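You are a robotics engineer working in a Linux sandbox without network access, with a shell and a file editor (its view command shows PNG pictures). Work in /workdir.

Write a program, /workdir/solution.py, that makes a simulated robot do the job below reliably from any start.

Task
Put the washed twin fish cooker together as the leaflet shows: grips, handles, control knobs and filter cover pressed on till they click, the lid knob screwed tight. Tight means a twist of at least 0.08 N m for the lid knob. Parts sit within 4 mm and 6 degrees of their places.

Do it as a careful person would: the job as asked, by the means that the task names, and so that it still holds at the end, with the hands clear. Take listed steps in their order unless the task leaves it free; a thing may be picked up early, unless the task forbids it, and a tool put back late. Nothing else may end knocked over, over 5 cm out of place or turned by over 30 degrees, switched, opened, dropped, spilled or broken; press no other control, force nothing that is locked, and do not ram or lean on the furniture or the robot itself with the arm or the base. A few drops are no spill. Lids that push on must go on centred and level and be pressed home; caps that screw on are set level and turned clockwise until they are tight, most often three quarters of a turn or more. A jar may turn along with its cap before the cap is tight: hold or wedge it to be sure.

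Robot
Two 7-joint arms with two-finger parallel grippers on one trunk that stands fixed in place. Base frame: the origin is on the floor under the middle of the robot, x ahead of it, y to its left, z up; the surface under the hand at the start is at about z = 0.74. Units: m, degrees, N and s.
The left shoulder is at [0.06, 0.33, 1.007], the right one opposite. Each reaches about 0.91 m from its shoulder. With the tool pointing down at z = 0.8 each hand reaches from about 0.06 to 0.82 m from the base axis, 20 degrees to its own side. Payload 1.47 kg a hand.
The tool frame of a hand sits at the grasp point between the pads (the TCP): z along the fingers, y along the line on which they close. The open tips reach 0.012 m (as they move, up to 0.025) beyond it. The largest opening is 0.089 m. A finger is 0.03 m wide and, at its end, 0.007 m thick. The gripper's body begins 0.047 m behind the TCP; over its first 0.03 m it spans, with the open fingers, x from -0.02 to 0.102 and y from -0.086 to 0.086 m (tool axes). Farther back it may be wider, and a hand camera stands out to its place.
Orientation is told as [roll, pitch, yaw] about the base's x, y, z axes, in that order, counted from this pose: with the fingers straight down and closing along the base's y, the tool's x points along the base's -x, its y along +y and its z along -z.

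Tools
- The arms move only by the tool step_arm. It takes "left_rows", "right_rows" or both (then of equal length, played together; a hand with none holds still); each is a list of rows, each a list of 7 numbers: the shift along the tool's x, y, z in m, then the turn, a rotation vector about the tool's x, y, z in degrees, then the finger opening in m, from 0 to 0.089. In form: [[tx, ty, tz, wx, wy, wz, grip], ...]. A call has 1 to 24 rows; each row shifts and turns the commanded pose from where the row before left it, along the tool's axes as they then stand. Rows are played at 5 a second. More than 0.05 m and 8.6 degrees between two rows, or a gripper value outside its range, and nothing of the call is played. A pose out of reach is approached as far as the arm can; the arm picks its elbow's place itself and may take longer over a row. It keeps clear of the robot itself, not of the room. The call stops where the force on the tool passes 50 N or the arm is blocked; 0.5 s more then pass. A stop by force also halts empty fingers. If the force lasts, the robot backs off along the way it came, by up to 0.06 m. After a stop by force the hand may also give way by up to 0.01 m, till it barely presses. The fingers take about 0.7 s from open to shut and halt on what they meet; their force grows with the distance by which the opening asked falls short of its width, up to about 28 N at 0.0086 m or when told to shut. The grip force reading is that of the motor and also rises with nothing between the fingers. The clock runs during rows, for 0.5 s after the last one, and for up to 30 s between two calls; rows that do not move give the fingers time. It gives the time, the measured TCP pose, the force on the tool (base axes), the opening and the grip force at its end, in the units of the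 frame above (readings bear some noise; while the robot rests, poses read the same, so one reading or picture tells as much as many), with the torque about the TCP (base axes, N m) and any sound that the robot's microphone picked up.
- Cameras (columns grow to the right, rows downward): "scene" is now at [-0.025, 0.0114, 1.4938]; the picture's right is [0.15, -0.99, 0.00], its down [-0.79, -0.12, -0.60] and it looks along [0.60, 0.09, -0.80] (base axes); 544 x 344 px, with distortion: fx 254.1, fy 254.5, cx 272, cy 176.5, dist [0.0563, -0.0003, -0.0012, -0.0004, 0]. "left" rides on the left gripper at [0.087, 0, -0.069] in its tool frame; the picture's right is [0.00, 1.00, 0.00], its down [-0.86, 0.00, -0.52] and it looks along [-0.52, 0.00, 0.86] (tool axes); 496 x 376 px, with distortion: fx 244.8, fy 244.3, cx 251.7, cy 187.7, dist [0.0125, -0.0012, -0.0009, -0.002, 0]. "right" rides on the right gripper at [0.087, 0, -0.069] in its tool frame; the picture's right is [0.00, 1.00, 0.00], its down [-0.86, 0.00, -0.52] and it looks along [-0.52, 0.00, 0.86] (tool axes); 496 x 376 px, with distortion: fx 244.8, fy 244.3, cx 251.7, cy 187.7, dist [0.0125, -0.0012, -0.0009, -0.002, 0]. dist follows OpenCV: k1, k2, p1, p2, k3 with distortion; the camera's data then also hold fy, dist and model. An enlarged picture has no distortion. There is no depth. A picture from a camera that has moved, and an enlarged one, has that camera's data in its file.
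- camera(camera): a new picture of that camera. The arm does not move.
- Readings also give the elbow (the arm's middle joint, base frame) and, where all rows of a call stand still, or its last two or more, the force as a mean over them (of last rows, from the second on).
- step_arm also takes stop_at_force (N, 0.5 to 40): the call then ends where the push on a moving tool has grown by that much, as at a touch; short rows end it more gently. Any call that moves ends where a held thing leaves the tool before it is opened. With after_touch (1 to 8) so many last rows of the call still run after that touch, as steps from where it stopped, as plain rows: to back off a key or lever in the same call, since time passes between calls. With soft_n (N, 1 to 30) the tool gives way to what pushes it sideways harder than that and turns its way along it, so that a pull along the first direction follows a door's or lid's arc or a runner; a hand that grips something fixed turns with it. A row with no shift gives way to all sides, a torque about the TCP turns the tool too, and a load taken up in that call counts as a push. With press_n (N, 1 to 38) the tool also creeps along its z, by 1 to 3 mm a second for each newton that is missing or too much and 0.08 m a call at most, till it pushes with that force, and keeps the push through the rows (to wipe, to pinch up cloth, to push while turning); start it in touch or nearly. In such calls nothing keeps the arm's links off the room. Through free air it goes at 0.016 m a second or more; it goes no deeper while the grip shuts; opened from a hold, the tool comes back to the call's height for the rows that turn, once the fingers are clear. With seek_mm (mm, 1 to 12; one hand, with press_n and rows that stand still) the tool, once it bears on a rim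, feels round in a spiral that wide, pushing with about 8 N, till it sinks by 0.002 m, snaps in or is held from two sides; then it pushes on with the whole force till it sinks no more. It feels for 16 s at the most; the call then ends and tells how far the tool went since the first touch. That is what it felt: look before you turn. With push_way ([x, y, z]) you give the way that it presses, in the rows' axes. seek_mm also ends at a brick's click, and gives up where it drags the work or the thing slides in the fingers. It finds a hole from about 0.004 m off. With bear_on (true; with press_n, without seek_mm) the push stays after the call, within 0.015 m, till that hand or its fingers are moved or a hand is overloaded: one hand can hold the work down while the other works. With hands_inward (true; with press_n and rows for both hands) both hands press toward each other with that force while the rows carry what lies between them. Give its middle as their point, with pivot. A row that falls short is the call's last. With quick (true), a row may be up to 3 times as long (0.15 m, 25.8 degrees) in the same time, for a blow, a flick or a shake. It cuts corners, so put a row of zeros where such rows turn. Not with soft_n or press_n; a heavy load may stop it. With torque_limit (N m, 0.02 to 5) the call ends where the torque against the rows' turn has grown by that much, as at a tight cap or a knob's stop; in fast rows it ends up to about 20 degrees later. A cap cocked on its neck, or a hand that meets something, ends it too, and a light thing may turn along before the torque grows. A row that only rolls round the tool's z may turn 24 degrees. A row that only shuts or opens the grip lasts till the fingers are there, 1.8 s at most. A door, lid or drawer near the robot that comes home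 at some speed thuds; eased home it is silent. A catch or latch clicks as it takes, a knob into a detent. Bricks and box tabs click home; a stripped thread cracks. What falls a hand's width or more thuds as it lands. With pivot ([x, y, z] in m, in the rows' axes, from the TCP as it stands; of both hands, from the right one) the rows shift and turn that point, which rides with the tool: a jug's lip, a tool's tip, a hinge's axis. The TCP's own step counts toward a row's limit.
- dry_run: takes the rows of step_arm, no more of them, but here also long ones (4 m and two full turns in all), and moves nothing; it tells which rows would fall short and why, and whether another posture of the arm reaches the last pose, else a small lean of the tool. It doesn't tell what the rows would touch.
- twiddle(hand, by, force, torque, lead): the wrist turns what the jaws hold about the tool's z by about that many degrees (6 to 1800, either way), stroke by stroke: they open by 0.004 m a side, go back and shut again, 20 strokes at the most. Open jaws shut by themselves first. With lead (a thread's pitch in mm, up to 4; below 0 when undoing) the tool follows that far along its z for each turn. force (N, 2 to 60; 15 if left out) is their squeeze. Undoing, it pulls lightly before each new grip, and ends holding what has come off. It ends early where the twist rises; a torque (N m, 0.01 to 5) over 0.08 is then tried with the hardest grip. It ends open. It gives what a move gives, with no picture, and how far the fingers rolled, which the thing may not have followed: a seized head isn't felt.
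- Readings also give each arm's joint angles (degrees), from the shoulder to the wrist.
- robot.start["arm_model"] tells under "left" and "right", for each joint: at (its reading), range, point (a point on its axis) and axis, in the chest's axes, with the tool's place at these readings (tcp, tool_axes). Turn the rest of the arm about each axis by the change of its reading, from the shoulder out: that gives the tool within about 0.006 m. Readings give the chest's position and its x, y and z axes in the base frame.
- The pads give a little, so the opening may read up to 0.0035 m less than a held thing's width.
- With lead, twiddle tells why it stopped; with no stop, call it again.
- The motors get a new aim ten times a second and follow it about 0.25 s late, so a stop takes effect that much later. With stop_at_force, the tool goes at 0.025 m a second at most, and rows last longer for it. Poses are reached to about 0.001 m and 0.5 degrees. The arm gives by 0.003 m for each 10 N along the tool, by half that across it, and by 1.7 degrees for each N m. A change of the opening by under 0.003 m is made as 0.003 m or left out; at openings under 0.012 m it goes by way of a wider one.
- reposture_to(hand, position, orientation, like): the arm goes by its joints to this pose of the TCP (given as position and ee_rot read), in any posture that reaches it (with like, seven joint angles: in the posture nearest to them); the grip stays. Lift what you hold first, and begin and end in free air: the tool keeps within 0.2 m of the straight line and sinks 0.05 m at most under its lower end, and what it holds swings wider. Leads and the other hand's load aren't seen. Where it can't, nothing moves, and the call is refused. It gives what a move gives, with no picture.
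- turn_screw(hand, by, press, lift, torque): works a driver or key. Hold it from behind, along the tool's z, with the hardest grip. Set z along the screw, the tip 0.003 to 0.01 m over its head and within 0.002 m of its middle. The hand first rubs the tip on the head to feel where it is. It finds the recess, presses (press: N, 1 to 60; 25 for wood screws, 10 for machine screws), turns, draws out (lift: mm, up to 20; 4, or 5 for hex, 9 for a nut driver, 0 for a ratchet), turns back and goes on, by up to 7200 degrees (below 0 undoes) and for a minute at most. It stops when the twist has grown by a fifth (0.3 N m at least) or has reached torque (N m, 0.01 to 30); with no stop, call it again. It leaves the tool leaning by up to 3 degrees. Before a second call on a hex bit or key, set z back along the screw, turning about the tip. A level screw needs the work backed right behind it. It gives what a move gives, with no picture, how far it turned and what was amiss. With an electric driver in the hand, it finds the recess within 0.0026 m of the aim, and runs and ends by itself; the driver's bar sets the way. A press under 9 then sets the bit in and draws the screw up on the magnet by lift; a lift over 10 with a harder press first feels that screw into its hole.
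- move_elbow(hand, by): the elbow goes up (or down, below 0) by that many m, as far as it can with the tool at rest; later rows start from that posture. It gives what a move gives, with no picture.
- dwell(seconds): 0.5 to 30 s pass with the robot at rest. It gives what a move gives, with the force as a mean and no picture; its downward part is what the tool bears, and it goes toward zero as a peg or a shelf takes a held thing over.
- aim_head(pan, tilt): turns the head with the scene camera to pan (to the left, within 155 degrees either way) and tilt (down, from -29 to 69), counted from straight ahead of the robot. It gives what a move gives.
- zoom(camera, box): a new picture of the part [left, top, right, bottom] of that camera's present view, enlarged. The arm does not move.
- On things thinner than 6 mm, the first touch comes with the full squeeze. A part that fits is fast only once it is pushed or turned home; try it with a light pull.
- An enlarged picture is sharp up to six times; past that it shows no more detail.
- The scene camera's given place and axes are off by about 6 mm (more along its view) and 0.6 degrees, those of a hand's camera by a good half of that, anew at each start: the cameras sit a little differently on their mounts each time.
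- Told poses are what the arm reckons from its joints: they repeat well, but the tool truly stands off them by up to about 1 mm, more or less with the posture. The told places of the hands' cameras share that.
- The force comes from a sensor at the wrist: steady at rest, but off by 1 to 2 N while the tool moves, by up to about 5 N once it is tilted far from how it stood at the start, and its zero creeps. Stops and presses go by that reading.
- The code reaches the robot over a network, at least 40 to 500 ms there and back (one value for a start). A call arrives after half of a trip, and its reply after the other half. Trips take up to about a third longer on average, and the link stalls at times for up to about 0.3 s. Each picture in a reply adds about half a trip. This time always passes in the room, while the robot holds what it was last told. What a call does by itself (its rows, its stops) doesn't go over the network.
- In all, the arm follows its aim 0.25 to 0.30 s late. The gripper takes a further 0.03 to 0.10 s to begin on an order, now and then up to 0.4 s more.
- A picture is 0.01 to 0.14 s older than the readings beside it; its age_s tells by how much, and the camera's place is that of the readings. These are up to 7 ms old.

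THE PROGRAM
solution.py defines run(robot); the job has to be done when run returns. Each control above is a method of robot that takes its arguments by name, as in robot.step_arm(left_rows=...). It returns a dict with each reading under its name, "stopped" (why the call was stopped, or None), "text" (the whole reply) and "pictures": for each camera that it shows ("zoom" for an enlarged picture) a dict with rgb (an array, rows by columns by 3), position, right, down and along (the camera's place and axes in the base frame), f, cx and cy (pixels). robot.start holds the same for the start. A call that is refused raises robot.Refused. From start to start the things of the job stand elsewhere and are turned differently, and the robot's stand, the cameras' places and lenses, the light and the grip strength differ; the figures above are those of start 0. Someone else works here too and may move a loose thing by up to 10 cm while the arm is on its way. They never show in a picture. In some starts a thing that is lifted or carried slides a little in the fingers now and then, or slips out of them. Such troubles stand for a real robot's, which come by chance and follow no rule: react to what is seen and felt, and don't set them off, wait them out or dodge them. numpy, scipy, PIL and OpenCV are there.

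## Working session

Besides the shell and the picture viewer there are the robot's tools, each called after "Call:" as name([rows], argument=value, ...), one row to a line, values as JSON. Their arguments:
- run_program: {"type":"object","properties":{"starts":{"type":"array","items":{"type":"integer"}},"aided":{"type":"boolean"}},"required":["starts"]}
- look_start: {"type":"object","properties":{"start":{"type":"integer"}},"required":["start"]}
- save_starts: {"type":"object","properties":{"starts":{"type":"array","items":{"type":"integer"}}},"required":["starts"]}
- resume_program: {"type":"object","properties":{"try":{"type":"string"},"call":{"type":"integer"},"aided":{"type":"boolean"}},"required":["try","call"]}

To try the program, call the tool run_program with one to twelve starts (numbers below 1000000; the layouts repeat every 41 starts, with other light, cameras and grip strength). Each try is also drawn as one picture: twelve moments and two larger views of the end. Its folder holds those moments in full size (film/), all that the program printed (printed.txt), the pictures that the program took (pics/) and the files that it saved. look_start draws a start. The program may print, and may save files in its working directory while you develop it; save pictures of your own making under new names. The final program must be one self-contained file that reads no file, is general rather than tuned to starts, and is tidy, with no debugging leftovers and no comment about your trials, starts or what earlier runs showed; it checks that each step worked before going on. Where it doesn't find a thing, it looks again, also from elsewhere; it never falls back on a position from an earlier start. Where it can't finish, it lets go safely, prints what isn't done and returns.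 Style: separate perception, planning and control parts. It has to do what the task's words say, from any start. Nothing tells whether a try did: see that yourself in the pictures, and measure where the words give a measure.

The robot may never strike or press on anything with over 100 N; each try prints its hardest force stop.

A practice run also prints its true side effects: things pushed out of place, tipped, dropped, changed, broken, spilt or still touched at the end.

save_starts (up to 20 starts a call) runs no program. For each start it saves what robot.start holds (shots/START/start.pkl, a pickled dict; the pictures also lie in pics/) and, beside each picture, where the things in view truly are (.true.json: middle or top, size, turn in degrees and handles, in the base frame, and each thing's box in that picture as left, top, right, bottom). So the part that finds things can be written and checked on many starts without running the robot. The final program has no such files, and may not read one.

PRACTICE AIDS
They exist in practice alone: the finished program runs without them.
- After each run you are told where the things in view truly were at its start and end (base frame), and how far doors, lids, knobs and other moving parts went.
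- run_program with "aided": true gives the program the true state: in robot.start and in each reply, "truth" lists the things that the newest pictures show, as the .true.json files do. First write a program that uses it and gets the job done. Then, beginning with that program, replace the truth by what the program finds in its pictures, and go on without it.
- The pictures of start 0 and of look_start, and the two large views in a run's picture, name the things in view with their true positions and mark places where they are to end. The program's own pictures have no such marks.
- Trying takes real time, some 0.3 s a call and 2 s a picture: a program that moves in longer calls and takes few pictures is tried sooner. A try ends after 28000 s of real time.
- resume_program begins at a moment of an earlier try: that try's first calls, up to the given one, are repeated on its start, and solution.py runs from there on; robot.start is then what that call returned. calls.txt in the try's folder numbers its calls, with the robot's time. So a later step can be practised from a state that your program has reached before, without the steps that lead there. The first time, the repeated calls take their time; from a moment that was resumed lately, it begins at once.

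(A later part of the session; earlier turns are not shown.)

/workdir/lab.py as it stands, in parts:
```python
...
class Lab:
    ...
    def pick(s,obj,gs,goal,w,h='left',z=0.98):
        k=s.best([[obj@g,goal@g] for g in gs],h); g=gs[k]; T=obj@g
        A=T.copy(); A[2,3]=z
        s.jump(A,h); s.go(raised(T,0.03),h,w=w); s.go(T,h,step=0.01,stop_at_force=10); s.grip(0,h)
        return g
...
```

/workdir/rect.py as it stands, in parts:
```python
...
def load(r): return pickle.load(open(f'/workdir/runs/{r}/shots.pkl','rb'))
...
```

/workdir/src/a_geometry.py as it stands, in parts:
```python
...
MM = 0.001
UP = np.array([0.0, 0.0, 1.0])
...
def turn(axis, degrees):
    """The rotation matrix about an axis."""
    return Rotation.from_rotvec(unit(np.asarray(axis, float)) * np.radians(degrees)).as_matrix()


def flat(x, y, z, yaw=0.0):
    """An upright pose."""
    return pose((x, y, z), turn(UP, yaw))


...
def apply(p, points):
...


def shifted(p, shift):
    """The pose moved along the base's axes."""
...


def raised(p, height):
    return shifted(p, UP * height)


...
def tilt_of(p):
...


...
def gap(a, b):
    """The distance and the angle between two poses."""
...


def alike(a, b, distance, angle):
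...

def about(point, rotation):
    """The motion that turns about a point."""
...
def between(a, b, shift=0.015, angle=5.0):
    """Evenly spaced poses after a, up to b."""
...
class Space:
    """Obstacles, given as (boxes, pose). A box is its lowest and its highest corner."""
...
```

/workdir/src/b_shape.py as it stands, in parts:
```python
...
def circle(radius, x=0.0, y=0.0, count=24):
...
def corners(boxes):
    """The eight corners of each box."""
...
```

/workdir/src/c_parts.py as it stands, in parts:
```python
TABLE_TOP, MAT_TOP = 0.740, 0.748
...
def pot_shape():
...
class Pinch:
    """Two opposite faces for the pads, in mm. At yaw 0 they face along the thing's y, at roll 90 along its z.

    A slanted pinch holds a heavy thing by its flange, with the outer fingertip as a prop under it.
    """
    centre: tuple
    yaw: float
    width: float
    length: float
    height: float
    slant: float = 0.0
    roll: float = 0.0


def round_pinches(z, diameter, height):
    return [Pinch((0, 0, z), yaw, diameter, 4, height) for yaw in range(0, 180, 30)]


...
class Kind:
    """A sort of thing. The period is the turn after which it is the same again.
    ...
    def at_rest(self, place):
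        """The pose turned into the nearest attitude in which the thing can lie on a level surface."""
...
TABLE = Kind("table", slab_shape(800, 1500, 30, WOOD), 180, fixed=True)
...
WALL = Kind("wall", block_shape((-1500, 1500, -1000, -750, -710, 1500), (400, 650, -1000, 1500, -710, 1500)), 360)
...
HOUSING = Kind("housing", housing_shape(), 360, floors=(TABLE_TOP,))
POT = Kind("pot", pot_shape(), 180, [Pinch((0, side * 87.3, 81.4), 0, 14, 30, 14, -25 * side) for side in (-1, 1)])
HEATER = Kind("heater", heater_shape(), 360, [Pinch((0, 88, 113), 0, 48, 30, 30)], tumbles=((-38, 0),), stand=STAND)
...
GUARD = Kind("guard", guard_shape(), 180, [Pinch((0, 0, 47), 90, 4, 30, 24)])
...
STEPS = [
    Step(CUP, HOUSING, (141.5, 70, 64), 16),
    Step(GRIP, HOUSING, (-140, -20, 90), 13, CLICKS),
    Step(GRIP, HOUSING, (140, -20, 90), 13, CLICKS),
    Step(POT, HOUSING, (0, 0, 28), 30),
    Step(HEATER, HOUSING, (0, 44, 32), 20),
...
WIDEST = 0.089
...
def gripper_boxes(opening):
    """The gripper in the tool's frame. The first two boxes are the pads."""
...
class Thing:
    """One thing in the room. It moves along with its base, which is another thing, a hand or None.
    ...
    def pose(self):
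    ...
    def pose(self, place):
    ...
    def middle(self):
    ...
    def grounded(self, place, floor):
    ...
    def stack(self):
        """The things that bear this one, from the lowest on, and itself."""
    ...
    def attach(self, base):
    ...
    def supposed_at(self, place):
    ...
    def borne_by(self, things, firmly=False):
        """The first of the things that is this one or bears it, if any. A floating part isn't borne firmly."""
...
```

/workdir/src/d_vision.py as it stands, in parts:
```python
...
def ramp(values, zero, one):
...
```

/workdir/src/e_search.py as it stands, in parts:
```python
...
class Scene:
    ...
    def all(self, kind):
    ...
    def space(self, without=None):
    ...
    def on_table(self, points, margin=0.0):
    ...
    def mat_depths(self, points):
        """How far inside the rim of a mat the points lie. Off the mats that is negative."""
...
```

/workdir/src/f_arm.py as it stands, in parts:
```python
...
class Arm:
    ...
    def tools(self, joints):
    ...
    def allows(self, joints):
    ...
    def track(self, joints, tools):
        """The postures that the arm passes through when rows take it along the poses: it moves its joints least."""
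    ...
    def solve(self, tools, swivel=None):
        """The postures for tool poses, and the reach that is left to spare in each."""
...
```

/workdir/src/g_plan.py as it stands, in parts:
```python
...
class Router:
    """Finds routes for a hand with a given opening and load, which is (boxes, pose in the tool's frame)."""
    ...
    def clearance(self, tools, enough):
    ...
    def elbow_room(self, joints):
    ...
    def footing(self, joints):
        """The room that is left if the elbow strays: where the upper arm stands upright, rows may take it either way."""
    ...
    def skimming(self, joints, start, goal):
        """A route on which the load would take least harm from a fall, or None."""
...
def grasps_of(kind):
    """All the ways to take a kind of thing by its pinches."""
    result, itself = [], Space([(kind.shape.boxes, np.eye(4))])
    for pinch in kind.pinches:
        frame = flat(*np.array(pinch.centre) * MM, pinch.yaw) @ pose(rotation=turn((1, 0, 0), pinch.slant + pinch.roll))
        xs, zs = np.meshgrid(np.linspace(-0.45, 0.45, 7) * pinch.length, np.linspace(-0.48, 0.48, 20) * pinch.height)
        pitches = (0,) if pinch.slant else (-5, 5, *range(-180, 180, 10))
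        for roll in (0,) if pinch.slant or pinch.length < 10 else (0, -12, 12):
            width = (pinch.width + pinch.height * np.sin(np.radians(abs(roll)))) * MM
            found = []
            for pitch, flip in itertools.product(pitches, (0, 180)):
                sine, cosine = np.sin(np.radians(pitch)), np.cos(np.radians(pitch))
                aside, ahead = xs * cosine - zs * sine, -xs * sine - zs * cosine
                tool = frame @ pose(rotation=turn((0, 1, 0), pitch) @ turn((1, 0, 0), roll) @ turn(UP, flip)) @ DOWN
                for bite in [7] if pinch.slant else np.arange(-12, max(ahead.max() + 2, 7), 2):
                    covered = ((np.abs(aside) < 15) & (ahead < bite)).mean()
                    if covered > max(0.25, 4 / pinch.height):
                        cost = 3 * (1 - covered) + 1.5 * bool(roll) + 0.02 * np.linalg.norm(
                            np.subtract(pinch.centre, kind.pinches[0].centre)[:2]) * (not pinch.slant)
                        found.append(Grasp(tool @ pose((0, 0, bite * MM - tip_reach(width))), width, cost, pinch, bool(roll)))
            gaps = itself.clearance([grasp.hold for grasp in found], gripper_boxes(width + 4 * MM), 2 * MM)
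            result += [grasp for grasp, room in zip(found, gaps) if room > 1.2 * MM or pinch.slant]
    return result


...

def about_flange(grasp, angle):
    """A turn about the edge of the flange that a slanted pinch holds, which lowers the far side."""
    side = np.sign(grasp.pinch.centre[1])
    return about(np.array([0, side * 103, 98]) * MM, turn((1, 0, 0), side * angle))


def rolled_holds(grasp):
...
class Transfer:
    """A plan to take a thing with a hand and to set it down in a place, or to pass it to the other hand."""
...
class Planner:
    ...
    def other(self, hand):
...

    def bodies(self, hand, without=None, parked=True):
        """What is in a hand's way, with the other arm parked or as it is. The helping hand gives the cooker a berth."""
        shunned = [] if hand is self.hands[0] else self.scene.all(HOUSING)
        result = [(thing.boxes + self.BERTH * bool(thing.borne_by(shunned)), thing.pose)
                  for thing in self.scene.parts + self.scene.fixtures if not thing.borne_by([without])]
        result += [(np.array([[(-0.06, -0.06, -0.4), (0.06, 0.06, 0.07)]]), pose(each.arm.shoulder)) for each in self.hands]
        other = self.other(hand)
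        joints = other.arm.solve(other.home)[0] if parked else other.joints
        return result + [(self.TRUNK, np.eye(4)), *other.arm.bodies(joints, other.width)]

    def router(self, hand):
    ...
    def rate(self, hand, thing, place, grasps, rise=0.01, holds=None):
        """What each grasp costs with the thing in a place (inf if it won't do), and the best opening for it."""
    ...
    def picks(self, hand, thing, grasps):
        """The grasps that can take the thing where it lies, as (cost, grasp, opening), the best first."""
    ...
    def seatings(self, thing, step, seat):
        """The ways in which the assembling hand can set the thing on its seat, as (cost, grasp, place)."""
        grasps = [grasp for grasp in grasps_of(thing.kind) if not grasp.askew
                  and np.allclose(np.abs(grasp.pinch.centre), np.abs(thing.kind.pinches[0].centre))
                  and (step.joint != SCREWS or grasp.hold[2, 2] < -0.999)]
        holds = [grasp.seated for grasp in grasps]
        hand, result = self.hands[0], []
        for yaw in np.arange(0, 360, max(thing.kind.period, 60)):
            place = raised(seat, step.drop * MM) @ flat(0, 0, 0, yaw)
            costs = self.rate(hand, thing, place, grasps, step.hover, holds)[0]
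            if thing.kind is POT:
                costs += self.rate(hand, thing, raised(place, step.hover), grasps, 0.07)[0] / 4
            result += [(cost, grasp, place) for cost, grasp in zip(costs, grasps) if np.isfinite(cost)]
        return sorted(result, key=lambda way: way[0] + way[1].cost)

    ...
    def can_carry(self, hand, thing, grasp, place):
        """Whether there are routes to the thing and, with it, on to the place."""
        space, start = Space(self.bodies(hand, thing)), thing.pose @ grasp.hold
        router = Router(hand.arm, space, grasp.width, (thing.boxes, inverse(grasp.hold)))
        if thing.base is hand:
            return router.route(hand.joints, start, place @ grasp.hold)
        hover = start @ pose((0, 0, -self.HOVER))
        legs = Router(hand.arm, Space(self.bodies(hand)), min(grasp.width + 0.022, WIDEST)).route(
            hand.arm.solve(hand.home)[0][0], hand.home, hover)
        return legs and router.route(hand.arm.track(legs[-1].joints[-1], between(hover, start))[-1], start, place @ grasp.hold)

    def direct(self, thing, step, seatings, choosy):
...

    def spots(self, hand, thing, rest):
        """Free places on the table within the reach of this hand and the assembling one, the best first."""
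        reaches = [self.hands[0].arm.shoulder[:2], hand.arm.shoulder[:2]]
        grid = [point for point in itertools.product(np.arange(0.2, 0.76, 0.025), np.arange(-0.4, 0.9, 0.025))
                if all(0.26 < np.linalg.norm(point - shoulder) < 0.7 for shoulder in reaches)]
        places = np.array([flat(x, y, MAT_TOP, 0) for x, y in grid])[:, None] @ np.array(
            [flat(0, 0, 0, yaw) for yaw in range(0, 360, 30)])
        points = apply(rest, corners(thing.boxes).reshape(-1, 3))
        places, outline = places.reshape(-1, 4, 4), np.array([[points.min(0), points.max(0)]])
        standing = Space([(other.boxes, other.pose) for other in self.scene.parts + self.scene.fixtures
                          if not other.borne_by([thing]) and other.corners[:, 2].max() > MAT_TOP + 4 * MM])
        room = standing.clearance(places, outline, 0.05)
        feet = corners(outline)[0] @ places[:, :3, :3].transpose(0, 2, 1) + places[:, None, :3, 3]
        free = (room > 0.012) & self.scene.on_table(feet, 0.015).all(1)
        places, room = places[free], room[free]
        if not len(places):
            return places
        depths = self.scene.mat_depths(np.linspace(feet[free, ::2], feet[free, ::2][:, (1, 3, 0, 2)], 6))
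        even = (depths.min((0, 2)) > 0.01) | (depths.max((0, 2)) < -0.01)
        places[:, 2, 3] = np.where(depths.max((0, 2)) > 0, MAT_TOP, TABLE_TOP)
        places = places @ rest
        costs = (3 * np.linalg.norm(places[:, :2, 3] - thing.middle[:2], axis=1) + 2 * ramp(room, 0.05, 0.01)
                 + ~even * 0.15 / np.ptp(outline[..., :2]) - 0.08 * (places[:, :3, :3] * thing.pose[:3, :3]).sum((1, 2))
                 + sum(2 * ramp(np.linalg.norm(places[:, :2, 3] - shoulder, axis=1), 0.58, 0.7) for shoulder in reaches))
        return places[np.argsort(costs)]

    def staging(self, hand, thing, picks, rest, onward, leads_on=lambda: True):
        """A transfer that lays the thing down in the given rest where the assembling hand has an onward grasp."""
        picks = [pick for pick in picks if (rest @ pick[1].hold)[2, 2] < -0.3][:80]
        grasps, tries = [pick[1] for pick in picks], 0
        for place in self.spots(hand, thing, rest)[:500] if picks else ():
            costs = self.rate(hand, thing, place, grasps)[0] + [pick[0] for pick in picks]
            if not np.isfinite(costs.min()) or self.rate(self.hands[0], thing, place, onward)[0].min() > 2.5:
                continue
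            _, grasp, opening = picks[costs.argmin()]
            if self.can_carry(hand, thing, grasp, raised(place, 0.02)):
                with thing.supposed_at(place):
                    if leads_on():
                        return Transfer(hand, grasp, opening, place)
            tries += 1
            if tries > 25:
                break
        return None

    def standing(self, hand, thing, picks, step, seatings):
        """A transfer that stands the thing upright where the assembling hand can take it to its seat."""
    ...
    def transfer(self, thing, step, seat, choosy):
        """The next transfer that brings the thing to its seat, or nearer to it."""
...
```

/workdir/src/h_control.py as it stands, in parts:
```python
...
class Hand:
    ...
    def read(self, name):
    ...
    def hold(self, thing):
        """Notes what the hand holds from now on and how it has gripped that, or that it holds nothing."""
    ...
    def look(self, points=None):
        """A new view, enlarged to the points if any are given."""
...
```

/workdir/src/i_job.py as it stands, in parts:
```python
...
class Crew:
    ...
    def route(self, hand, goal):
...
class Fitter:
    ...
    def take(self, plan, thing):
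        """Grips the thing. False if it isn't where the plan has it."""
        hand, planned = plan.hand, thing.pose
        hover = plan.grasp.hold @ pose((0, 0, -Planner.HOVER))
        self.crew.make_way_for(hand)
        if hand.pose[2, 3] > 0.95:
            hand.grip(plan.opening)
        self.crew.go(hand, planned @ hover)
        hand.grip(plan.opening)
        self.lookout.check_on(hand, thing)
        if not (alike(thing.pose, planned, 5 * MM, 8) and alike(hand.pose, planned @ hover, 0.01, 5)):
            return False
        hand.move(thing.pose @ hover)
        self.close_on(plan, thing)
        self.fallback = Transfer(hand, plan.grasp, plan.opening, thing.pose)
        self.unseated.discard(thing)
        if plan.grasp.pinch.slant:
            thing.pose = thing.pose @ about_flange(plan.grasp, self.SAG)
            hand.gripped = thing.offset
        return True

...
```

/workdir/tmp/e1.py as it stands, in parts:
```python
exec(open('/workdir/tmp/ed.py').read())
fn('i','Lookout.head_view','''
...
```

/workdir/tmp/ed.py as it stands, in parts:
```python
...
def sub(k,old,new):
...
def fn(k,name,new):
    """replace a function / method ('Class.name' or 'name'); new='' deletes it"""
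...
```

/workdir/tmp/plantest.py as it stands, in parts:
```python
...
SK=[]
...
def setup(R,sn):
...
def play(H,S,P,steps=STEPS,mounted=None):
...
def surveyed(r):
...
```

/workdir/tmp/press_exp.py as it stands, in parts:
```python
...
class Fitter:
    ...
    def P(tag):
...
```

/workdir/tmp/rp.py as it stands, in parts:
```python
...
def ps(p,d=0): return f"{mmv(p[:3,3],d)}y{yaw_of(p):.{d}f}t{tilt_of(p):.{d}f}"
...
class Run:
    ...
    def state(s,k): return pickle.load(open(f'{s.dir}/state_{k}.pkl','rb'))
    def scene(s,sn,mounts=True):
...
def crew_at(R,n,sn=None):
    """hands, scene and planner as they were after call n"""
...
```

```bash
cd /workdir/tmp; cat plantest.py; cat > p4.py <<'E'
from rp import *
R=Run('037_start124'); H,S,P=crew_at(R,281,R.state(7))
t=S.all(GUARD)[0]; print(ps(t.pose),ps(S.all(TABLE)[0].pose))
for h in H:
    pk=P.picks(h,t,grasps_of(GUARD)); print(h.side,len(pk),[(round(c,1),round(180-tilt_of(t.pose@g.hold))) for c,g,o in pk[:8]])
    for c,g,o in pk[:12]:
        hover=t.pose@g.hold@pose((0,0,-P.HOVER))
        legs=Router(h.arm,Space(P.bodies(h)),min(g.width+0.022,WIDEST)).route(h.arm.solve(h.home)[0][0],h.home,hover)
        print(ps(t.pose@g.hold),bool(legs),bool(P.can_carry(h,t,g,flat(0.325,0.124,0.765,120))), h.arm.solve(hover)[0].round())
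E
python p4.py
```

```text
"""python plantest.py RUN.. : plan every step offline from the surveyed state, with routes as at run time"""
from rp import *
SK=[]
class Fake(Hand):
    pose=property(lambda s:s._p); joints=property(lambda s:s._q); width=property(lambda s:s._w)
    def at(s,legs): s._p,s._q=legs[-1].tools[-1],legs[-1].joints[-1]
def setup(R,sn):
    H,S,P=crew_at(R,0,sn)
    for h in H: h.__class__=Fake; h._p=h.home; h._q=h.arm.solve(h.home)[0][0]; h._w=WIDEST
    return H,S,P
def go(P,h,goal,log):
    r=P.router(h); legs=None
    if h.load:
        t=time.time(); legs=r.skimming(h.joints,h.pose,goal); SK.append((h.load.kind.name,legs,r,time.time()-t))
        if not legs: log.append('NOSKIM')
    legs=legs or r.route(h.joints,h.pose,goal)
    if not legs:
        legs=r.detour(h.joints,h.pose,goal); log.append('DETOUR' if legs else 'NOROUTE')
    if legs: h.at(legs)
    else: h._p=goal; h._q=h.arm.solve(goal)[0][0]
def play(H,S,P,steps=STEPS,mounted=None):
    mounted=mounted or []; out=[]
    for step in steps:
        base=[t for t in S.all(HOUSING)+mounted if t.kind is step.base][step.which]
        th=min((t for t in S.all(step.part) if t not in mounted),key=lambda t:np.linalg.norm(t.middle-H[0].arm.shoulder))
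        seat=base.pose@pose(np.array(step.seat)*MM); log=[]; t0=time.time()
        for moves in range(5):
            try: p=P.transfer(th,step,seat,moves<2)
            except Setback as e: log.append('FAIL '+str(e)[:14]); break
            h=p.hand; o=P.other(h); log.append(h.side[0]+('' if p.final else 'p' if p.taken_by else 's')+('%d'%(180-tilt_of(th.pose@p.grasp.hold)) if tilt_of(th.pose@p.grasp.hold)<150 else ''))
            if not alike(o.pose,o.home,.01,5): go(P,o,o.home,log)
            h._w=p.opening; g=th.pose@p.grasp.hold; hv=pose((0,0,-P.HOVER)); go(P,h,g@hv,log)
            h._q=h.arm.track(h._q,between(g@hv,g))[-1]; h._p=g; h._w=p.grasp.width; h.hold(th)
            if p.taken_by:
                go(P,h,p.place@p.grasp.hold,log); h.hold(None); o._w=p.taken_by.width+.012
                go(P,o,th.pose@p.taken_by.hold@pose((0,0,-.1)),log); g=th.pose@p.taken_by.hold; o._q=o.arm.track(o._q,between(o._p,g))[-1]; o._p=g; o.hold(th)
                g=h._p@pose((0,0,-.1)); h._q=h.arm.track(h._q,between(h._p,g))[-1]; h._p=g; go(P,h,h.home,log)
                p=P.standing(o,th,[(0,p.taken_by,o._w)],step,P.seatings(th,step,seat)); h=o
                if not p: log.append('FAIL stand'); o.hold(None); break
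            go(P,h,raised(p.place,step.hover if p.final else .02)@p.grasp.hold,log); h.hold(None); th.pose=p.place
            g=p.place@p.grasp.seated@hv; h._q=h.arm.track(h._q,between(h._p,g))[-1]; h._p=g; h._w=min(p.opening,p.grasp.width+.008)
            if p.final: break
        else: log.append('FAIL loop')
        th.attach(base); th.offset=th.seat=pose(np.array(step.seat)*MM); mounted.append(th)
        if th.kind in FLOATING and not P.regrip([th]): log.append('NOREGRIP')
        if th.kind is COVER:
            log+=['NOREGRIP '+t.kind.name for t in mounted if t.kind in(HANDLE,COVER) and not P.regrip([t])]
        out.append('+'.join(log)+(f'({time.time()-t0:.0f}s)' if time.time()-t0>8 else ''))
    return out
def surveyed(r):
    R=Run(r); H,S,P=setup(R,first_state(R))
    return R,H,S,P
if __name__=='__main__':
    for r in sys.argv[1:]:
        R,H,S,P=surveyed(r); print(r[-2:],' '.join(play(H,S,P)),flush=True)
        if len(sys.argv)==2:
            ims=[]
            for name,legs,r,t in SK:
                g=np.indices((200,170)).transpose(1,2,0)[::-1,::-1]*(0.004,0.007)+(0.15,-0.45)
                im=cv2.cvtColor((np.clip((r.space.tops(g,0,1.02)-0.70)/0.22,0,1)*255).astype('u1'),cv2.COLOR_GRAY2BGR)
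                for l in legs or []:
                    for p,b in zip((l.tools@np.r_[r.pivot,1])[:,:3],l.tools):
                        z=apply(b@r.load[1],corners(r.load[0]))[...,2].min()-0.74
                        cv2.circle(im,(int(169-(p[1]+0.45)/0.007),int(199-(p[0]-0.15)/0.004)),1,(0,int(255*(1-min(z/0.15,1))),int(255*min(z/0.15,1))),-1)
                cv2.putText(im,f'{name} {t:.1f}',(2,12),0,0.4,(255,255,0)); ims.append(im)
            tile(ims,8)
(463 -408 748)y116t0 (595 206 709)y-0t0
left 0 []
right 424 [(np.float64(0.0), 0), (np.float64(0.0), 0), (np.float64(0.0), 5), (np.float64(0.0), 5), (np.float64(0.0), 5), (np.float64(0.0), 5), (np.float64(0.1), 5), (np.float64(0.1), 5)]
(463 -408 808)y26t180 True True [[-101.  -29.   88.  137.   38.   52.  -65.]]
(463 -408 808)y-154t180 True False [[-101.  -29.   88.  137.   38.   52.  115.]]
(462 -408 806)y-154t175 True False [[-97. -29.  83. 140.  45.  49. 108.]]
(462 -408 806)y26t175 True False [[-97. -29.  83. 140.  45.  49. -72.]]
(464 -408 806)y-154t175 True False [[ 74.  29. -86. 133.  32.  55. 120.]]
(464 -408 806)y26t175 True True [[ 74.  29. -86. 133.  32.  55. -60.]]
(462 -408 807)y-154t175 True False [[-96. -29.  83. 140.  45.  49. 108.]]
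(462 -408 807)y26t175 True False [[-96. -29.  83. 140.  45.  49. -72.]]
(464 -407 807)y-154t175 True False [[ 74.  29. -87. 132.  32.  55. 120.]]
(464 -407 807)y26t175 True True [[ 74.  29. -87. 132.  32.  55. -60.]]
(461 -409 805)y-154t170 True False [[-94. -29.  79. 144.  52.  47. 101.]]
(461 -409 805)y26t170 True False [[-94. -29.  79. 144.  52.  47. -79.]]
```

```bash
cd /workdir/tmp; cat > p4.py <<'E'
from rp import *
R=Run('037_start124'); H,S,P=crew_at(R,281,R.state(7))
t=S.all(GUARD)[0]; step=STEPS[7]; seat=S.all(HOUSING)[0].pose@pose(np.array(step.seat)*MM)
oc=P.can_carry
def cc(h,th,g,p):
    r=oc(h,th,g,p); print('cc',h.side,ps(th.pose@g.hold),ps(p),bool(r)); return r
P.can_carry=cc
sp=P.spots(H[1],t,np.eye(4)); print(len(sp),{(round(p[0,3],3),round(p[1,3],3)) for p in sp[:500]})
try: P.transfer(t,step,seat,True)
except Setback as e: print(e)
E
python p4.py | cut -c1-900 | sed 's/np.float64//g' | head -40
```

```text
16 {((0.3), (0.125)), ((0.325), (0.3)), ((0.3), (0.225)), ((0.325), (0.275)), ((0.3), (0.2)), ((0.325), (0.125)), ((0.3), (0.175)), ((0.3), (0.15))}
cc right (463 -408 808)y26t180 (300 125 760)y90t0 False
cc right (463 -408 808)y26t180 (300 150 760)y90t0 False
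cc right (462 -408 807)y26t175 (300 175 760)y90t0 False
cc right (462 -408 807)y26t175 (300 200 760)y90t0 False
cc right (463 -408 808)y-154t180 (300 125 760)y-90t0 False
cc right (463 -408 808)y-154t180 (300 150 760)y-90t0 False
cc right (464 -407 807)y-154t175 (300 175 760)y-90t0 False
cc right (464 -407 807)y-154t175 (300 200 760)y-90t0 False
cc right (462 -408 807)y26t175 (300 225 760)y90t0 False
cc right (461 -409 805)y26t170 (325 125 768)y120t0 False
cc right (464 -407 807)y-154t175 (300 225 760)y-90t0 False
cc right (464 -407 805)y-154t170 (325 125 768)y-60t0 False
cc right (463 -408 808)y-154t180 (325 275 760)y60t0 False
cc right (463 -408 808)y26t180 (325 275 760)y-120t0 False
cc right (463 -408 808)y-154t180 (325 300 768)y60t0 False
cc right (463 -408 808)y26t180 (325 300 768)y-120t0 False
no hand can take the guard where it lies
```

```bash
cd /workdir/tmp; sed -n 1,68p ../src/f_arm.py; sed -n 92,165p ../src/f_arm.py
```

```text
# ======================================================================================
# Planning: postures, routes and grasps
# ======================================================================================


class Setback(Exception):
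    """Something did not go as planned."""


def signed_angle(a, b, axis):
    return np.degrees(np.arctan2(dot(np.cross(a, b), axis), dot(a, b)))[..., 0]


class Arm:
    """The kinematics of one arm, taken from the robot's own description.

    The swivels are how far its elbow may be swung to the left from straight up, the best first.
    """

    BALL = 0.057

    def __init__(self, start, side, swivels):
        self.swivels = swivels
        description = start["arm_model"][side]
        chest = pose(start["chest position"], np.array(start["chest axes"]).T)
        self.limits = np.array(description["range"], float) + (8, -8)
        self.limits[3] += (-8, 0)
        points = apply(chest, description["point"])
        axes = unit(np.array(description["axis"]) @ chest[:3, :3].T)
        undo = np.eye(4)
        for i, reading in enumerate(description["at"]):
            points[i], axes[i] = apply(undo, points[i]), undo[:3, :3] @ axes[i]
            undo = about(points[i], turn(axes[i], -reading)) @ undo
        self.points, self.axes, self.shoulder = points, axes, points[0]
        self.twists = np.zeros((7, 4, 4))
        self.twists[:, :3, :3], self.twists[:, :3, 3] = np.cross(np.eye(3), axes[:, None]), np.cross(points, axes)
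        self.stretched = undo @ chest @ pose(description["tcp"], np.array(description["tool_axes"]).T)
        self.sense = np.sign(axes[:, 1] + axes[:, 2])
        self.upper, self.fore = (points[3] - points[0])[::2], (points[4] - points[3])[::2]
        self.hand = (self.stretched[:3, 3] - points[4])[::2]
        inward = -np.sign(self.shoulder[1])
        halts = [self.facing_out(self.shoulder + (ahead, inward * aside, 0.12), 25)
                 for ahead, aside in ((0.42, 0.1), (0.38, 0.28), (0.55, 0.2))]
        self.vias = [np.array([0, 0, 0, 100, 0, 70, 0]), *self.solve(halts)[0]]

    def links(self, joints):
        """How each link is moved from the stretched posture, for rows of joint angles."""
        angles = np.radians(np.atleast_2d(joints))[..., None, None]
        moves = np.eye(4) + np.sin(angles) * self.twists + (1 - np.cos(angles)) * (self.twists @ self.twists)
        for i in range(1, 7):
            moves[:, i] = moves[:, i - 1] @ moves[:, i]
        return moves

    def tools(self, joints):
        return self.links(joints)[:, 6] @ self.stretched

    def balls(self, joints):
        """The middles of balls that cover the elbow, the forearm and the wrist."""
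        elbow, wrist, across = self.points[3], self.points[4], self.axes[3]
        marks = [(3, elbow + share * (wrist - elbow) + side * width * across)
                 for share, width in ((0, 0.08), (0, 0), (0.25, 0.04), (0.5, 0.01)) for side in (-1, 1)]
        marks += [(4, wrist + side * 0.05 * across - back * UP) for side in (-1, 1) for back in (0, 0.08)]
        marks += [(5, self.points[6] - 0.07 * UP)]
        moves = self.links(joints)
        return np.stack([moves[:, link, :3] @ np.r_[point, 1] for link, point in marks], 1)


    def solve(self, tools, swivel=None):
        """The postures for tool poses, and the reach that is left to spare in each."""
        swivel = np.radians(self.swivels[0] if swivel is None else swivel)
        tools = np.reshape(tools, (-1, 4, 4))
        forward = tools[:, :3, 2]
        heel = tools[:, :3, 3] - self.hand[1] * forward
        upper, fore = np.linalg.norm(self.upper), np.linalg.norm(self.fore)
        pitch_axis = unit(np.cross(heel - self.shoulder, forward))
        for _ in range(8):
            wrists = heel - self.hand[0] * np.cross(pitch_axis, forward)
            span = np.linalg.norm(wrists - self.shoulder, axis=1, keepdims=True)
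            line = (wrists - self.shoulder) / span
            level = unit(np.cross(UP, line))
            lift = np.cos(swivel) * np.cross(line, level) + np.sin(swivel) * level
            hinge = np.cross(lift, line)
            cosine = np.clip((upper ** 2 + span ** 2 - fore ** 2) / (2 * upper * span), -1, 1)
            elbows = self.shoulder + upper * (cosine * line + np.sqrt(1 - cosine ** 2) * lift)
            upper_axis = self._roll_axis(unit(elbows - self.shoulder), hinge, self.upper)
            fore_axis = self._roll_axis(unit(wrists - elbows), hinge, self.fore)
            pitch_axis = unit(np.cross(fore_axis, forward) + 0.15 * pitch_axis)
        shoulder_axis = unit(np.cross(UP, upper_axis) + 1e-6 * hinge)
        shoulder_axis *= np.sign(dot(shoulder_axis, hinge))
        joints = np.stack([signed_angle(np.array([0, 1.0, 0]), shoulder_axis, UP),
                           signed_angle(UP, upper_axis, shoulder_axis),
                           signed_angle(shoulder_axis, hinge, upper_axis),
                           signed_angle(upper_axis, fore_axis, hinge),
                           signed_angle(hinge, pitch_axis, fore_axis),
                           signed_angle(fore_axis, forward, pitch_axis),
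                           signed_angle(pitch_axis, -tools[:, :3, 1], forward)], 1)
        return joints * self.sense, upper + fore - span[:, 0]

    @staticmethod
    def _roll_axis(direction, hinge, link):
        """The roll axis of a link whose far joint is set off to the side."""
        side, length = unit(link)
        return length * direction - side * np.cross(hinge, direction)

    def facing_out(self, position, lean=0.0, spin=0.0):
        """The tool leaning outward at a position. Without spin its camera is on the far side."""
        rotation = turn(UP, heading(position - self.shoulder)) @ turn((0, 1, 0), -lean) @ turn(UP, 180 - spin)
        return pose(position, rotation) @ DOWN

    def arc(self, start, goal, count=0):
        """Poses round the shoulder from start to goal, with the wrist turned the way that its range allows."""
        ends = []
        for tool in (start, goal):
            out = tool[:3, 3] - self.shoulder
            relative = inverse(self.facing_out(tool[:3, 3])) @ tool
            spin = heading((relative[0, 0] + relative[1, 1], relative[1, 0] - relative[0, 1]))
            tilt = Rotation.from_matrix(turn(UP, -spin) @ relative[:3, :3]).as_rotvec()
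            ends.append(np.r_[heading(out), spin, np.hypot(*out[:2]), out[2], tilt])
        change = np.abs(ends[1] - ends[0])
        count = count or int(max(change[0] / 2, change[1] / 6, change[2:4].max() / 0.02, change[4:].max() / 0.1)) + 1
        return np.array([self.facing_out(self.shoulder + turn(UP, azimuth) @ (radius, 0, height), 0, spin)
                         @ nudged(np.eye(4), np.r_[0, 0, 0, tilt])
                         for azimuth, spin, radius, height, *tilt in np.linspace(*ends, count + 1)[1:]])

    def within_reach(self, tools, pivot, spare):
        """The poses kept off the shoulder, and leant outward about a point in the tool's frame as far as needed."""
        tools = np.reshape(tools, (-1, 4, 4)).copy()
        out = (tools[:, :3, 3] - self.shoulder) * (1, 1, 0)
        nearest = np.interp(tools[:, 2, 3] - self.shoulder[2], (-0.13, 0.0), (0.15, 0.30))
        tools[:, :3, 3] += unit(out) * np.maximum(nearest - np.linalg.norm(out, axis=1), 0)[:, None]
        leans = np.arange(0, 61, 4.0)
        for i in np.flatnonzero(self.solve(tools)[1] < spare):
            def leant(angle):
                return about(apply(tools[i], pivot), turn(np.cross(out[i], UP), angle)) @ tools[i]
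            slacks = np.maximum.accumulate(self.solve([leant(angle) for angle in leans])[1])
            tools[i] = leant(np.interp(spare, slacks, leans))
        return tools
```

```bash
cd /workdir/tmp; cat > p4.py <<'E'
from rp import *
R=Run('037_start124'); H,S,P=crew_at(R,281,R.state(7))
t=S.all(GUARD)[0]; h=H[1]
pk=P.picks(h,t,grasps_of(GUARD))
og=Router._glide
def gl(s,j,tools,m):
    r=og(s,j,tools,m)
    if r is None and s.load:
        po=s.arm.track(j,tools); print('   glide',len(tools),f'clear {s.clearance(tools,0.02).min()/MM:.0f}/{m/MM:.0f} arr {gap(s.arm.tools(po[-1])[0],tools[-1])[0]/MM:.0f} allows',s.arm.allows(po).all(),f'elbow {s.elbow_room(po).min()/MM:.0f} foot {s.footing(po)/MM:.0f}/{s.footing(j)/MM:.0f}',j.round(),po[-1].round())
    return r
Router._glide=gl
osw=Router._swing
def sw(s,a,b):
    r=osw(s,a,b)
    if r is None and s.load:
        j=np.linspace(a,b,30); print('   swing',a.round(),b.round(),f'clear {s.clearance(s.arm.tools(j),0.03).min()/MM:.0f} elbow {s.elbow_room(j).min()/MM:.0f}')
    return r
Router._swing=sw
for g in (pk[0][1],pk[1][1]):
  for yaw in (90,-90):
    print(ps(t.pose@g.hold),yaw,P.rate(h,t,flat(0.3,0.15,0.74,yaw),[g])[0]); print(bool(P.can_carry(h,t,g,flat(0.3,0.15,0.76,yaw))))
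E
python p4.py | cut -c1-200 | sed 's/\. */ /g' | head -30
```

```text
(463 -408 808)y26t180 90 [0 ]
   glide 14 clear 2/2 arr 0 allows True elbow 25 foot 34/62 [-55 -49 88 92 49 90 32 ] [-56 -60 102 107 63 71 25 ]
   glide 15 clear 2/2 arr 0 allows True elbow 43 foot 72/101 [121 27 -73 93 26 80 45 ] [114 40 -58 109 42 55 36 ]
   glide 15 clear 2/2 arr 0 allows True elbow 32 foot 48/75 [125 38 -84 92 38 85 38 ] [120 49 -69 108 53 62 30 ]
   glide 15 clear 2/2 arr 0 allows True elbow 54 foot 104/135 [110 18 -55 94 15 76 53 ] [104 32 -45 111 30 50 44 ]
   glide 18 clear 2/2 arr 0 allows True elbow 71 foot 71/104 [-21 -26 66 116 25 76 36 ] [-66 -40 121 109 42 55 36 ]
   glide 18 clear 2/2 arr 0 allows True elbow 47 foot 47/62 [-31 -38 68 115 35 82 27 ] [-59 -50 111 108 53 63 30 ]
   glide 18 clear 2/2 arr 0 allows True elbow 126 foot 41/151 [ -6 -17 56 117 14 73 44 ] [ 18 35 52 110 -35 52 87 ]
   glide 20 clear 2/2 arr 0 allows True elbow 44 foot 75/116 [116 26 -71 81 24 90 48 ] [113 39 -57 109 40 54 37 ]
   glide 20 clear 2/2 arr 0 allows True elbow 33 foot 49/98 [120 35 -83 80 35 95 41 ] [120 49 -68 108 52 62 30 ]
   glide 20 clear 2/2 arr 0 allows True elbow 56 foot 110/144 [105 18 -51 81 14 88 54 ] [102 31 -43 111 27 49 45 ]
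False
(463 -408 808)y26t180 -90 [0 71243647]
   glide 14 clear 2/2 arr 0 allows True elbow 53 foot 99/130 [ -68 -19 123 95 17 75 -128 ] [ -74 -33 133 110 31 50 -137 ]
   glide 15 clear 2/2 arr 0 allows True elbow 43 foot 72/101 [ 121 27 -73 93 26 80 -135 ] [ 114 40 -58 109 42 55 -144 ]
   glide 15 clear 2/2 arr 0 allows True elbow 33 foot 48/75 [ 125 38 -84 92 38 85 -142 ] [ 120 49 -69 108 53 62 -150 ]
   glide 15 clear 2/2 arr 0 allows True elbow 54 foot 104/135 [ 110 18 -55 94 15 76 -127 ] [ 104 32 -45 111 30 50 -136 ]
   glide 18 clear 2/2 arr 0 allows True elbow 71 foot 71/104 [ -21 -26 66 116 25 76 -144 ] [ -66 -40 121 109 42 55 -144 ]
   glide 18 clear 2/2 arr 0 allows True elbow 47 foot 47/62 [ -31 -38 68 115 35 82 -153 ] [ -59 -50 111 108 53 63 -150 ]
   glide 18 clear 2/2 arr 0 allows True elbow 126 foot 41/151 [  -6 -17 56 117 14 73 -136 ] [ 18 35 52 110 -35 52 -93 ]
   glide 20 clear 2/2 arr 0 allows True elbow 44 foot 75/116 [ 116 26 -71 81 24 90 -132 ] [ 113 39 -57 110 40 54 -143 ]
   glide 20 clear 2/2 arr 0 allows True elbow 33 foot 49/98 [ 120 35 -83 80 35 95 -139 ] [ 120 49 -68 108 52 62 -150 ]
   glide 20 clear 2/2 arr 0 allows True elbow 56 foot 110/144 [ 105 18 -51 81 14 88 -126 ] [ 102 31 -43 111 27 49 -135 ]
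False
(463 -408 808)y-154t180 90 [0 71243647]
   glide 44 clear 16/2 arr 0 allows True elbow 81 foot -16/155 [-78 -26 57 123 22 74 124 ] [  2 38 83 94 -38 83 -91 ]
   glide 15 clear 2/2 arr 0 allows True elbow 43 foot 72/101 [ 121 27 -73 93 26 80 -135 ] [ 114 40 -58 109 42 55 -144 ]
   glide 15 clear 2/2 arr 0 allows True elbow 33 foot 48/75 [ 125 38 -84 92 38 85 -142 ] [ 120 49 -69 108 53 62 -150 ]
   glide 15 clear 2/2 arr 0 allows True elbow 54 foot 104/135 [ 110 18 -55 94 15 76 -127 ] [ 104 32 -45 111 30 50 -136 ]
   glide 18 clear 2/2 arr 0 allows True elbow 71 foot 71/104 [ -21 -26 66 116 25 76 -144 ] [ -66 -40 121 109 42 55 -144 ]
```

```bash
cd /workdir/tmp; cat > e9.py <<'E'
exec(open('/workdir/tmp/ed.py').read())
sub('c','''POT = Kind("pot", pot_shape(), 180, [Pinch((0, side * 87.3, 81.4), 0, 14, 30, 14, -25 * side) for side in (-1, 1)])''',
'''POT = Kind("pot", pot_shape(), 180, [Pinch((x, y, 81.4), yaw, 14, 30, 14, -25)
                                     for x, y, yaw in ((0, 87.3, 0), (0, -87.3, 180), (107.3, 0, -90), (-107.3, 0, 90))])''')
fn('g','about_flange','''
def about_flange(grasp, angle):
    """A turn about the edge of the flange that a slanted pinch holds, which lowers the far side."""
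    frame = flat(*np.array(grasp.pinch.centre) * MM, grasp.pinch.yaw)
    return about(apply(frame, np.array([0, 15.7, 16.6]) * MM), turn(frame[:3, 0], angle))
''')
sub('g','''                        cost = 3 * (1 - covered) + 1.5 * bool(roll) + 0.02 * np.linalg.norm(
                            np.subtract(pinch.centre, kind.pinches[0].centre)[:2]) * (not pinch.slant)
''','''                        cost = 3 * (1 - covered) + 1.5 * bool(roll) + 0.02 * np.linalg.norm(pinch.offset(kind.pinches[0]))
''')
sub('g','''                  and np.allclose(np.abs(grasp.pinch.centre), np.abs(thing.kind.pinches[0].centre))
''','''                  and not grasp.pinch.offset(thing.kind.pinches[0]).any()
''')
sub('c','''    slant: float = 0.0
    roll: float = 0.0
''','''    slant: float = 0.0
    roll: float = 0.0

    def offset(self, other):
        """How far it lies from another pinch, or from that one's mirror image if they are slanted."""
        return np.abs(self.centre) - np.abs(other.centre) if self.slant else np.subtract(self.centre, other.centre)
''')
fn('g','Planner.spots','''
    def spots(self, hand, thing, rest):
        """Free places on the table within the reach of this hand and the assembling one, the best first."""
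        reaches = [self.hands[0].arm.shoulder[:2], hand.arm.shoulder[:2]]
        grid = [point for point in itertools.product(np.arange(0.2, 0.8, 0.025), np.arange(-0.4, 0.9, 0.025))
                if all(0.24 < np.linalg.norm(point - shoulder) < 0.75 for shoulder in reaches)]
        places = np.array([flat(x, y, MAT_TOP, yaw) for x, y in grid for yaw in range(0, 360, 30)])
        points = apply(rest, corners(thing.boxes).reshape(-1, 3))
        column = np.array([[points.min(0), points.max(0) + 0.1 * UP]])
        standing = Space([(other.boxes + self.berth(hand, other) / 2, other.pose) for other in self.scene.parts + self.scene.fixtures
                          if not other.borne_by([thing]) and other.corners[:, 2].max() > MAT_TOP + 4 * MM])
        room = standing.clearance(places, column, 0.05)
        feet = corners(column)[0, ::2] @ places[:, :3, :3].transpose(0, 2, 1) + places[:, None, :3, 3]
        free = (room > 0.012) & self.scene.on_table(0.5 * (feet + feet.mean(1, keepdims=True)), 0.025).all(1)
        places, room, feet = places[free], room[free], feet[free]
        if not len(places):
            return places
        depths = self.scene.mat_depths(np.linspace(feet, feet[:, (1, 3, 0, 2)], 6))
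        even = (depths.min((0, 2)) > 0.01) | (depths.max((0, 2)) < -0.01)
        places[:, 2, 3] = np.where(depths.max((0, 2)) > 0, MAT_TOP, TABLE_TOP)
        places = places @ rest
        costs = (3 * np.linalg.norm(places[:, :2, 3] - thing.middle[:2], axis=1) + 2 * ramp(room, 0.05, 0.01)
                 + ~even * 0.15 / np.ptp(column[..., :2]) - 0.08 * (places[:, :3, :3] * thing.pose[:3, :3]).sum((1, 2))
                 + sum(~self.scene.on_table(feet, margin).all(1) for margin in (-0.015, 0.015, 0.05))
                 + sum(3 * ramp(np.linalg.norm(places[:, :2, 3] - shoulder, axis=1), 0.58, 0.75) for shoulder in reaches))
        return places[np.argsort(costs)]
''')
fn('g','Planner.staging','''
    def staging(self, hand, thing, picks, rest, onward, leads_on=lambda: True):
        """A transfer that lays the thing down in the given rest where the assembling hand has an onward grasp."""
        picks = [pick for pick in picks if (rest @ pick[1].hold)[2, 2] < -0.3][:80]
        grasps, tried = [pick[1] for pick in picks], []
        for place in self.spots(hand, thing, rest)[:800] if picks else ():
            if len(tried) > 30 or any(alike(place, other, 0.03, 20) for other in tried):
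                continue
            costs = self.rate(hand, thing, place, grasps)[0] + [pick[0] for pick in picks]
            if not np.isfinite(costs.min()) or self.rate(self.hands[0], thing, place, onward)[0].min() > 2.5:
                continue
            _, grasp, opening = picks[costs.argmin()]
            if self.can_carry(hand, thing, grasp, raised(place, 0.02)):
                with thing.supposed_at(place):
                    if leads_on():
                        return Transfer(hand, grasp, opening, place)
            tried.append(place)
        return None
''')
sub('g','''    def bodies(self, hand, without=None, parked=True):
        """What is in a hand's way, with the other arm parked or as it is. The helping hand gives the cooker a berth."""
        shunned = [] if hand is self.hands[0] else self.scene.all(HOUSING)
        result = [(thing.boxes + self.BERTH * bool(thing.borne_by(shunned)), thing.pose)
''','''    def berth(self, hand, thing):
        """What to add to a thing's boxes: the helping hand keeps well off the cooker."""
        return self.BERTH * (hand is not self.hands[0] and thing.stack[0].kind is HOUSING)

    def bodies(self, hand, without=None, parked=True):
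        """What is in a hand's way, with the other arm parked or as it is."""
        result = [(thing.boxes + self.berth(hand, thing), thing.pose)
''')
sub('g','''        if thing.base is hand:
            return router.route(hand.joints, start, place @ grasp.hold)
        hover = start @ pose((0, 0, -self.HOVER))
        legs = Router(hand.arm, Space(self.bodies(hand)), min(grasp.width + 0.022, WIDEST)).route(
            hand.arm.solve(hand.home)[0][0], hand.home, hover)
        return legs and router.route(hand.arm.track(legs[-1].joints[-1], between(hover, start))[-1], start, place @ grasp.hold)
''','''        joints, goal = hand.joints, place @ grasp.hold
        if thing.base is not hand:
            hover = start @ pose((0, 0, -self.HOVER))
            legs = Router(hand.arm, Space(self.bodies(hand)), min(grasp.width + 0.022, WIDEST)).route(
                hand.arm.solve(hand.home)[0][0], hand.home, hover)
            if not legs:
                return False
            joints = hand.arm.track(legs[-1].joints[-1], between(hover, start))[-1]
        return bool(router.route(joints, start, goal) or router.skimming(joints, start, goal))
''')
E
python e9.py; grep -n "box_pinches\|pinches\[0\]" ../src/*.py | cut -c1-150; cat > p4.py <<'E'
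from plantest import *
for run,n,k in (('037_start124',281,7),('037_start126',197,3)):
    R=Run(run); H,S,P=setup(R,R.state(k) if k==7 else R.look(n)[3]); sn=R.state(k); al=S.parts+S.fixtures
    print(play(H,S,P,STEPS[k:k+2],[al[i] for i in sn['mounted']]))
E
python p4.py
```

```text
../src/c_parts.py:225:def box_pinches(z, width, depth, height):
../src/c_parts.py:301:GRIP = Kind("side grip", grip_shape(), 180, box_pinches(12, 24, 84, 24) + [Pinch((0, y, 12), 90, 24, 24, 23, roll=90) for y in (
../src/c_parts.py:303:COVER = Kind("filter cover", cover_shape(), 180, box_pinches(6, 74, 58, 12), tumbles=((180, 0),), mark=SLOTS)
../src/c_parts.py:304:CUP = Kind("drip cup", cup_shape(), 180, box_pinches(31, 33, 43, 18) + box_pinches(9, 33, 43, 18),
../src/c_parts.py:306:GREASE_FILTER = Kind("grease filter", filter_shape(LIGHT), 180, box_pinches(5.5, 57, 41, 7))
../src/c_parts.py:307:CHARCOAL_FILTER = Kind("charcoal filter", filter_shape(DARK), 180, box_pinches(5.5, 57, 41, 7))
../src/g_plan.py:216:                        cost = 3 * (1 - covered) + 1.5 * bool(roll) + 0.02 * np.linalg.norm(pinch.offset(kind.pinches[0]))
../src/g_plan.py:336:                  and not grasp.pinch.offset(thing.kind.pinches[0]).any()
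['rs+l', 'l']
['FAIL no hand can ta', 'l']
```

```bash
cd /workdir/tmp; python - <<'E'
exec(open('/workdir/tmp/ed.py').read())
sub('g','np.linalg.norm(pinch.offset(kind.pinches[0]))','np.hypot(*pinch.offset(kind.pinches[0])[:2])')
E
cat > p4.py <<'E'
from plantest import *
R=Run('037_start126'); H,S,P=setup(R,R.look(197)[3]); t=S.all(POT)[0]; h=H[0]; print(ps(t.pose),ps(S.all(HEATER)[0].pose))
for g in grasps_of(POT):
    u=t.pose@g.hold; j,sl=h.arm.solve(raised(u,0.01)); sp=Space(P.bodies(h,t))
    print(ps(u),g.pinch.yaw,j.round()[0],(sl/MM).round(),h.arm.allows(j),(sp.clearance(u[None],gripper_boxes(0.02),0.02)/MM).round(),P.rate(h,t,t.pose,[g]))
E
python p4.py
```

```text
(703 510 740)y90t0 (488 551 748)y-90t0
(608 511 838)y-90t155 0 [ -18.   18.    0.  124.   28.   16. -134.] [232.] [ True] [-37.] (array([inf]), array([0.]))
(608 511 838)y90t155 0 [-18.  18.   0. 124.  28.  16.  46.] [232.] [ True] [-37.] (array([inf]), array([0.]))
(798 510 838)y90t155 180 [-12.  73.  -0.  23.  -5. 109.  77.] [-149.] [ True] [20.] (array([inf]), array([0.]))
(798 510 838)y-90t155 180 [ -12.   73.   -0.   23.   -5.  109. -103.] [-149.] [ True] [20.] (array([inf]), array([0.]))
(703 625 838)y180t155 -90 [-32.  73.   0.  23.  21.  97. 148.] [-40.] [ True] [20.] (array([inf]), array([0.]))
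(703 625 838)y-0t155 -90 [-32.  73.   0.  23.  21.  97. -32.] [-40.] [ True] [20.] (array([inf]), array([0.]))
(702 395 838)y-0t155 90 [  2.  42.  -0.  79. -28.  63.  16.] [75.] [ True] [-7.] (array([inf]), array([0.]))
(702 395 838)y180t155 90 [   2.   42.   -0.   79.  -28.   63. -164.] [75.] [ True] [-7.] (array([inf]), array([0.]))
```

```bash
cd /workdir/tmp; python - <<'E'
exec(open('/workdir/tmp/ed.py').read())
sub('g','pitches = (0,) if pinch.slant else','pitches = (0, -15, 15, -30, 30) if pinch.slant else')
sub('g','''                for bite in [7] if pinch.slant else np.arange(-12, max(ahead.max() + 2, 7), 2):
''','''                askew = bool(pitch if pinch.slant else roll)
                for bite in [(7 - 15 * abs(sine)) / cosine] if pinch.slant else np.arange(-12, max(ahead.max() + 2, 7), 2):
''')
sub('g','1.5 * bool(roll) +','1.5 * askew +')
sub('g','width, cost, pinch, bool(roll)))','width, cost, pinch, askew))')
E
cat > dp.py <<'E'
"""python dp.py steps(comma) samples RUN.. : drop the part at places along its routes, and plan on from there"""
import plantest as PT
from plantest import *
steps=[int(s) for s in sys.argv[1].split(',')]; N=int(sys.argv[2])
for r in sys.argv[3:]:
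    R,H,S,P=surveyed(r); mounted=[]; rng=np.random.default_rng(int(r[-2:])); out=[]
    for k,step in enumerate(STEPS[:max(steps)+1]):
        if k not in steps:
            base=[t for t in S.all(HOUSING)+mounted if t.kind is step.base][step.which]
            th=min((t for t in S.all(step.part) if t not in mounted),key=lambda t:np.linalg.norm(t.middle-H[0].arm.shoulder))
            th.attach(base); th.offset=th.seat=pose(np.array(step.seat)*MM); mounted.append(th); continue
        mounted.append(None); mounted.pop(); keep=mounted[:] or [Thing(WALL,np.eye(4))]; mounted=keep
        SK.clear(); play(H,S,P,[step],mounted); th=mounted[-1]; base,seat=th.base,th.seat
        poses=[t@rt.load[1] for _,legs,rt,_ in SK if legs for t in legs[1].tools]
        for i in range(N if poses else 0):
            mounted.remove(th); th.attach(None); sp=S.space(th)
            p=th.kind.at_rest(poses[int(rng.integers(len(poses)))]); p=about(p[:3,3],turn(UP,rng.normal()*12))@shifted(p,(*rng.normal(size=2)*0.015,0))
            c=[th.grounded(shifted(p,(*s,0)),MAT_TOP+1e-4) for d in np.arange(0,0.3,0.005) for s in circle(d,count=16)]
            c=np.array(c)[sp.clearance(c,th.boxes,0.005)>-0.0004]
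            th.pose=c[0]
            if S.mat_depths(th.corners).max()<0: th.pose=th.grounded(th.pose,TABLE_TOP)
            at=ps(th.pose); pickle.dump(th.pose,open(f'/tmp/dp_{r[-2:]}_{k}_{i}.pkl','wb'))
            for h in H: h._p=h.home; h._q=h.arm.solve(h.home)[0][0]; h._w=WIDEST
            others=[t for t in S.all(step.part) if t is not th and t not in mounted]
            res=play(H,S,P,[step],mounted+others)[0]; mounted.append(th)
            if 'FAIL' in res or 'NOROUTE' in res: out.append(f'{k}.{i} {at} {res}')
    print(r[-2:],out,flush=True)
E
cat > all.sh <<'E'
#!/bin/bash
cd /workdir/tmp
printf '%s\n' 029_start41 029_start42 029_start43 031_start44 029_start45 031_start46 030_start47 031_start48 031_start49 031_start50 031_start51 031_start52 031_start53 030_start54 031_start55 031_start56 030_start57 030_start58 031_start59 031_start60 | OMP_NUM_THREADS=1 OPENBLAS_NUM_THREADS=1 xargs -P 2 -n 2 python "$@" | sort
E
chmod +x all.sh; cat > p4.py <<'E'
from plantest import *
R=Run('037_start126'); H,S,P=setup(R,R.look(197)[3]); sn=R.state(3); al=S.parts+S.fixtures
print(play(H,S,P,STEPS[3:5],[al[i] for i in sn['mounted']]))
E
python p4.py; time ./all.sh dp.py 3,4 4
```

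```text
['ls+l', 'l']
Still running in the background as job /tmp/bash_jobs.1000/0feb5b882dda (pid 13334).
```

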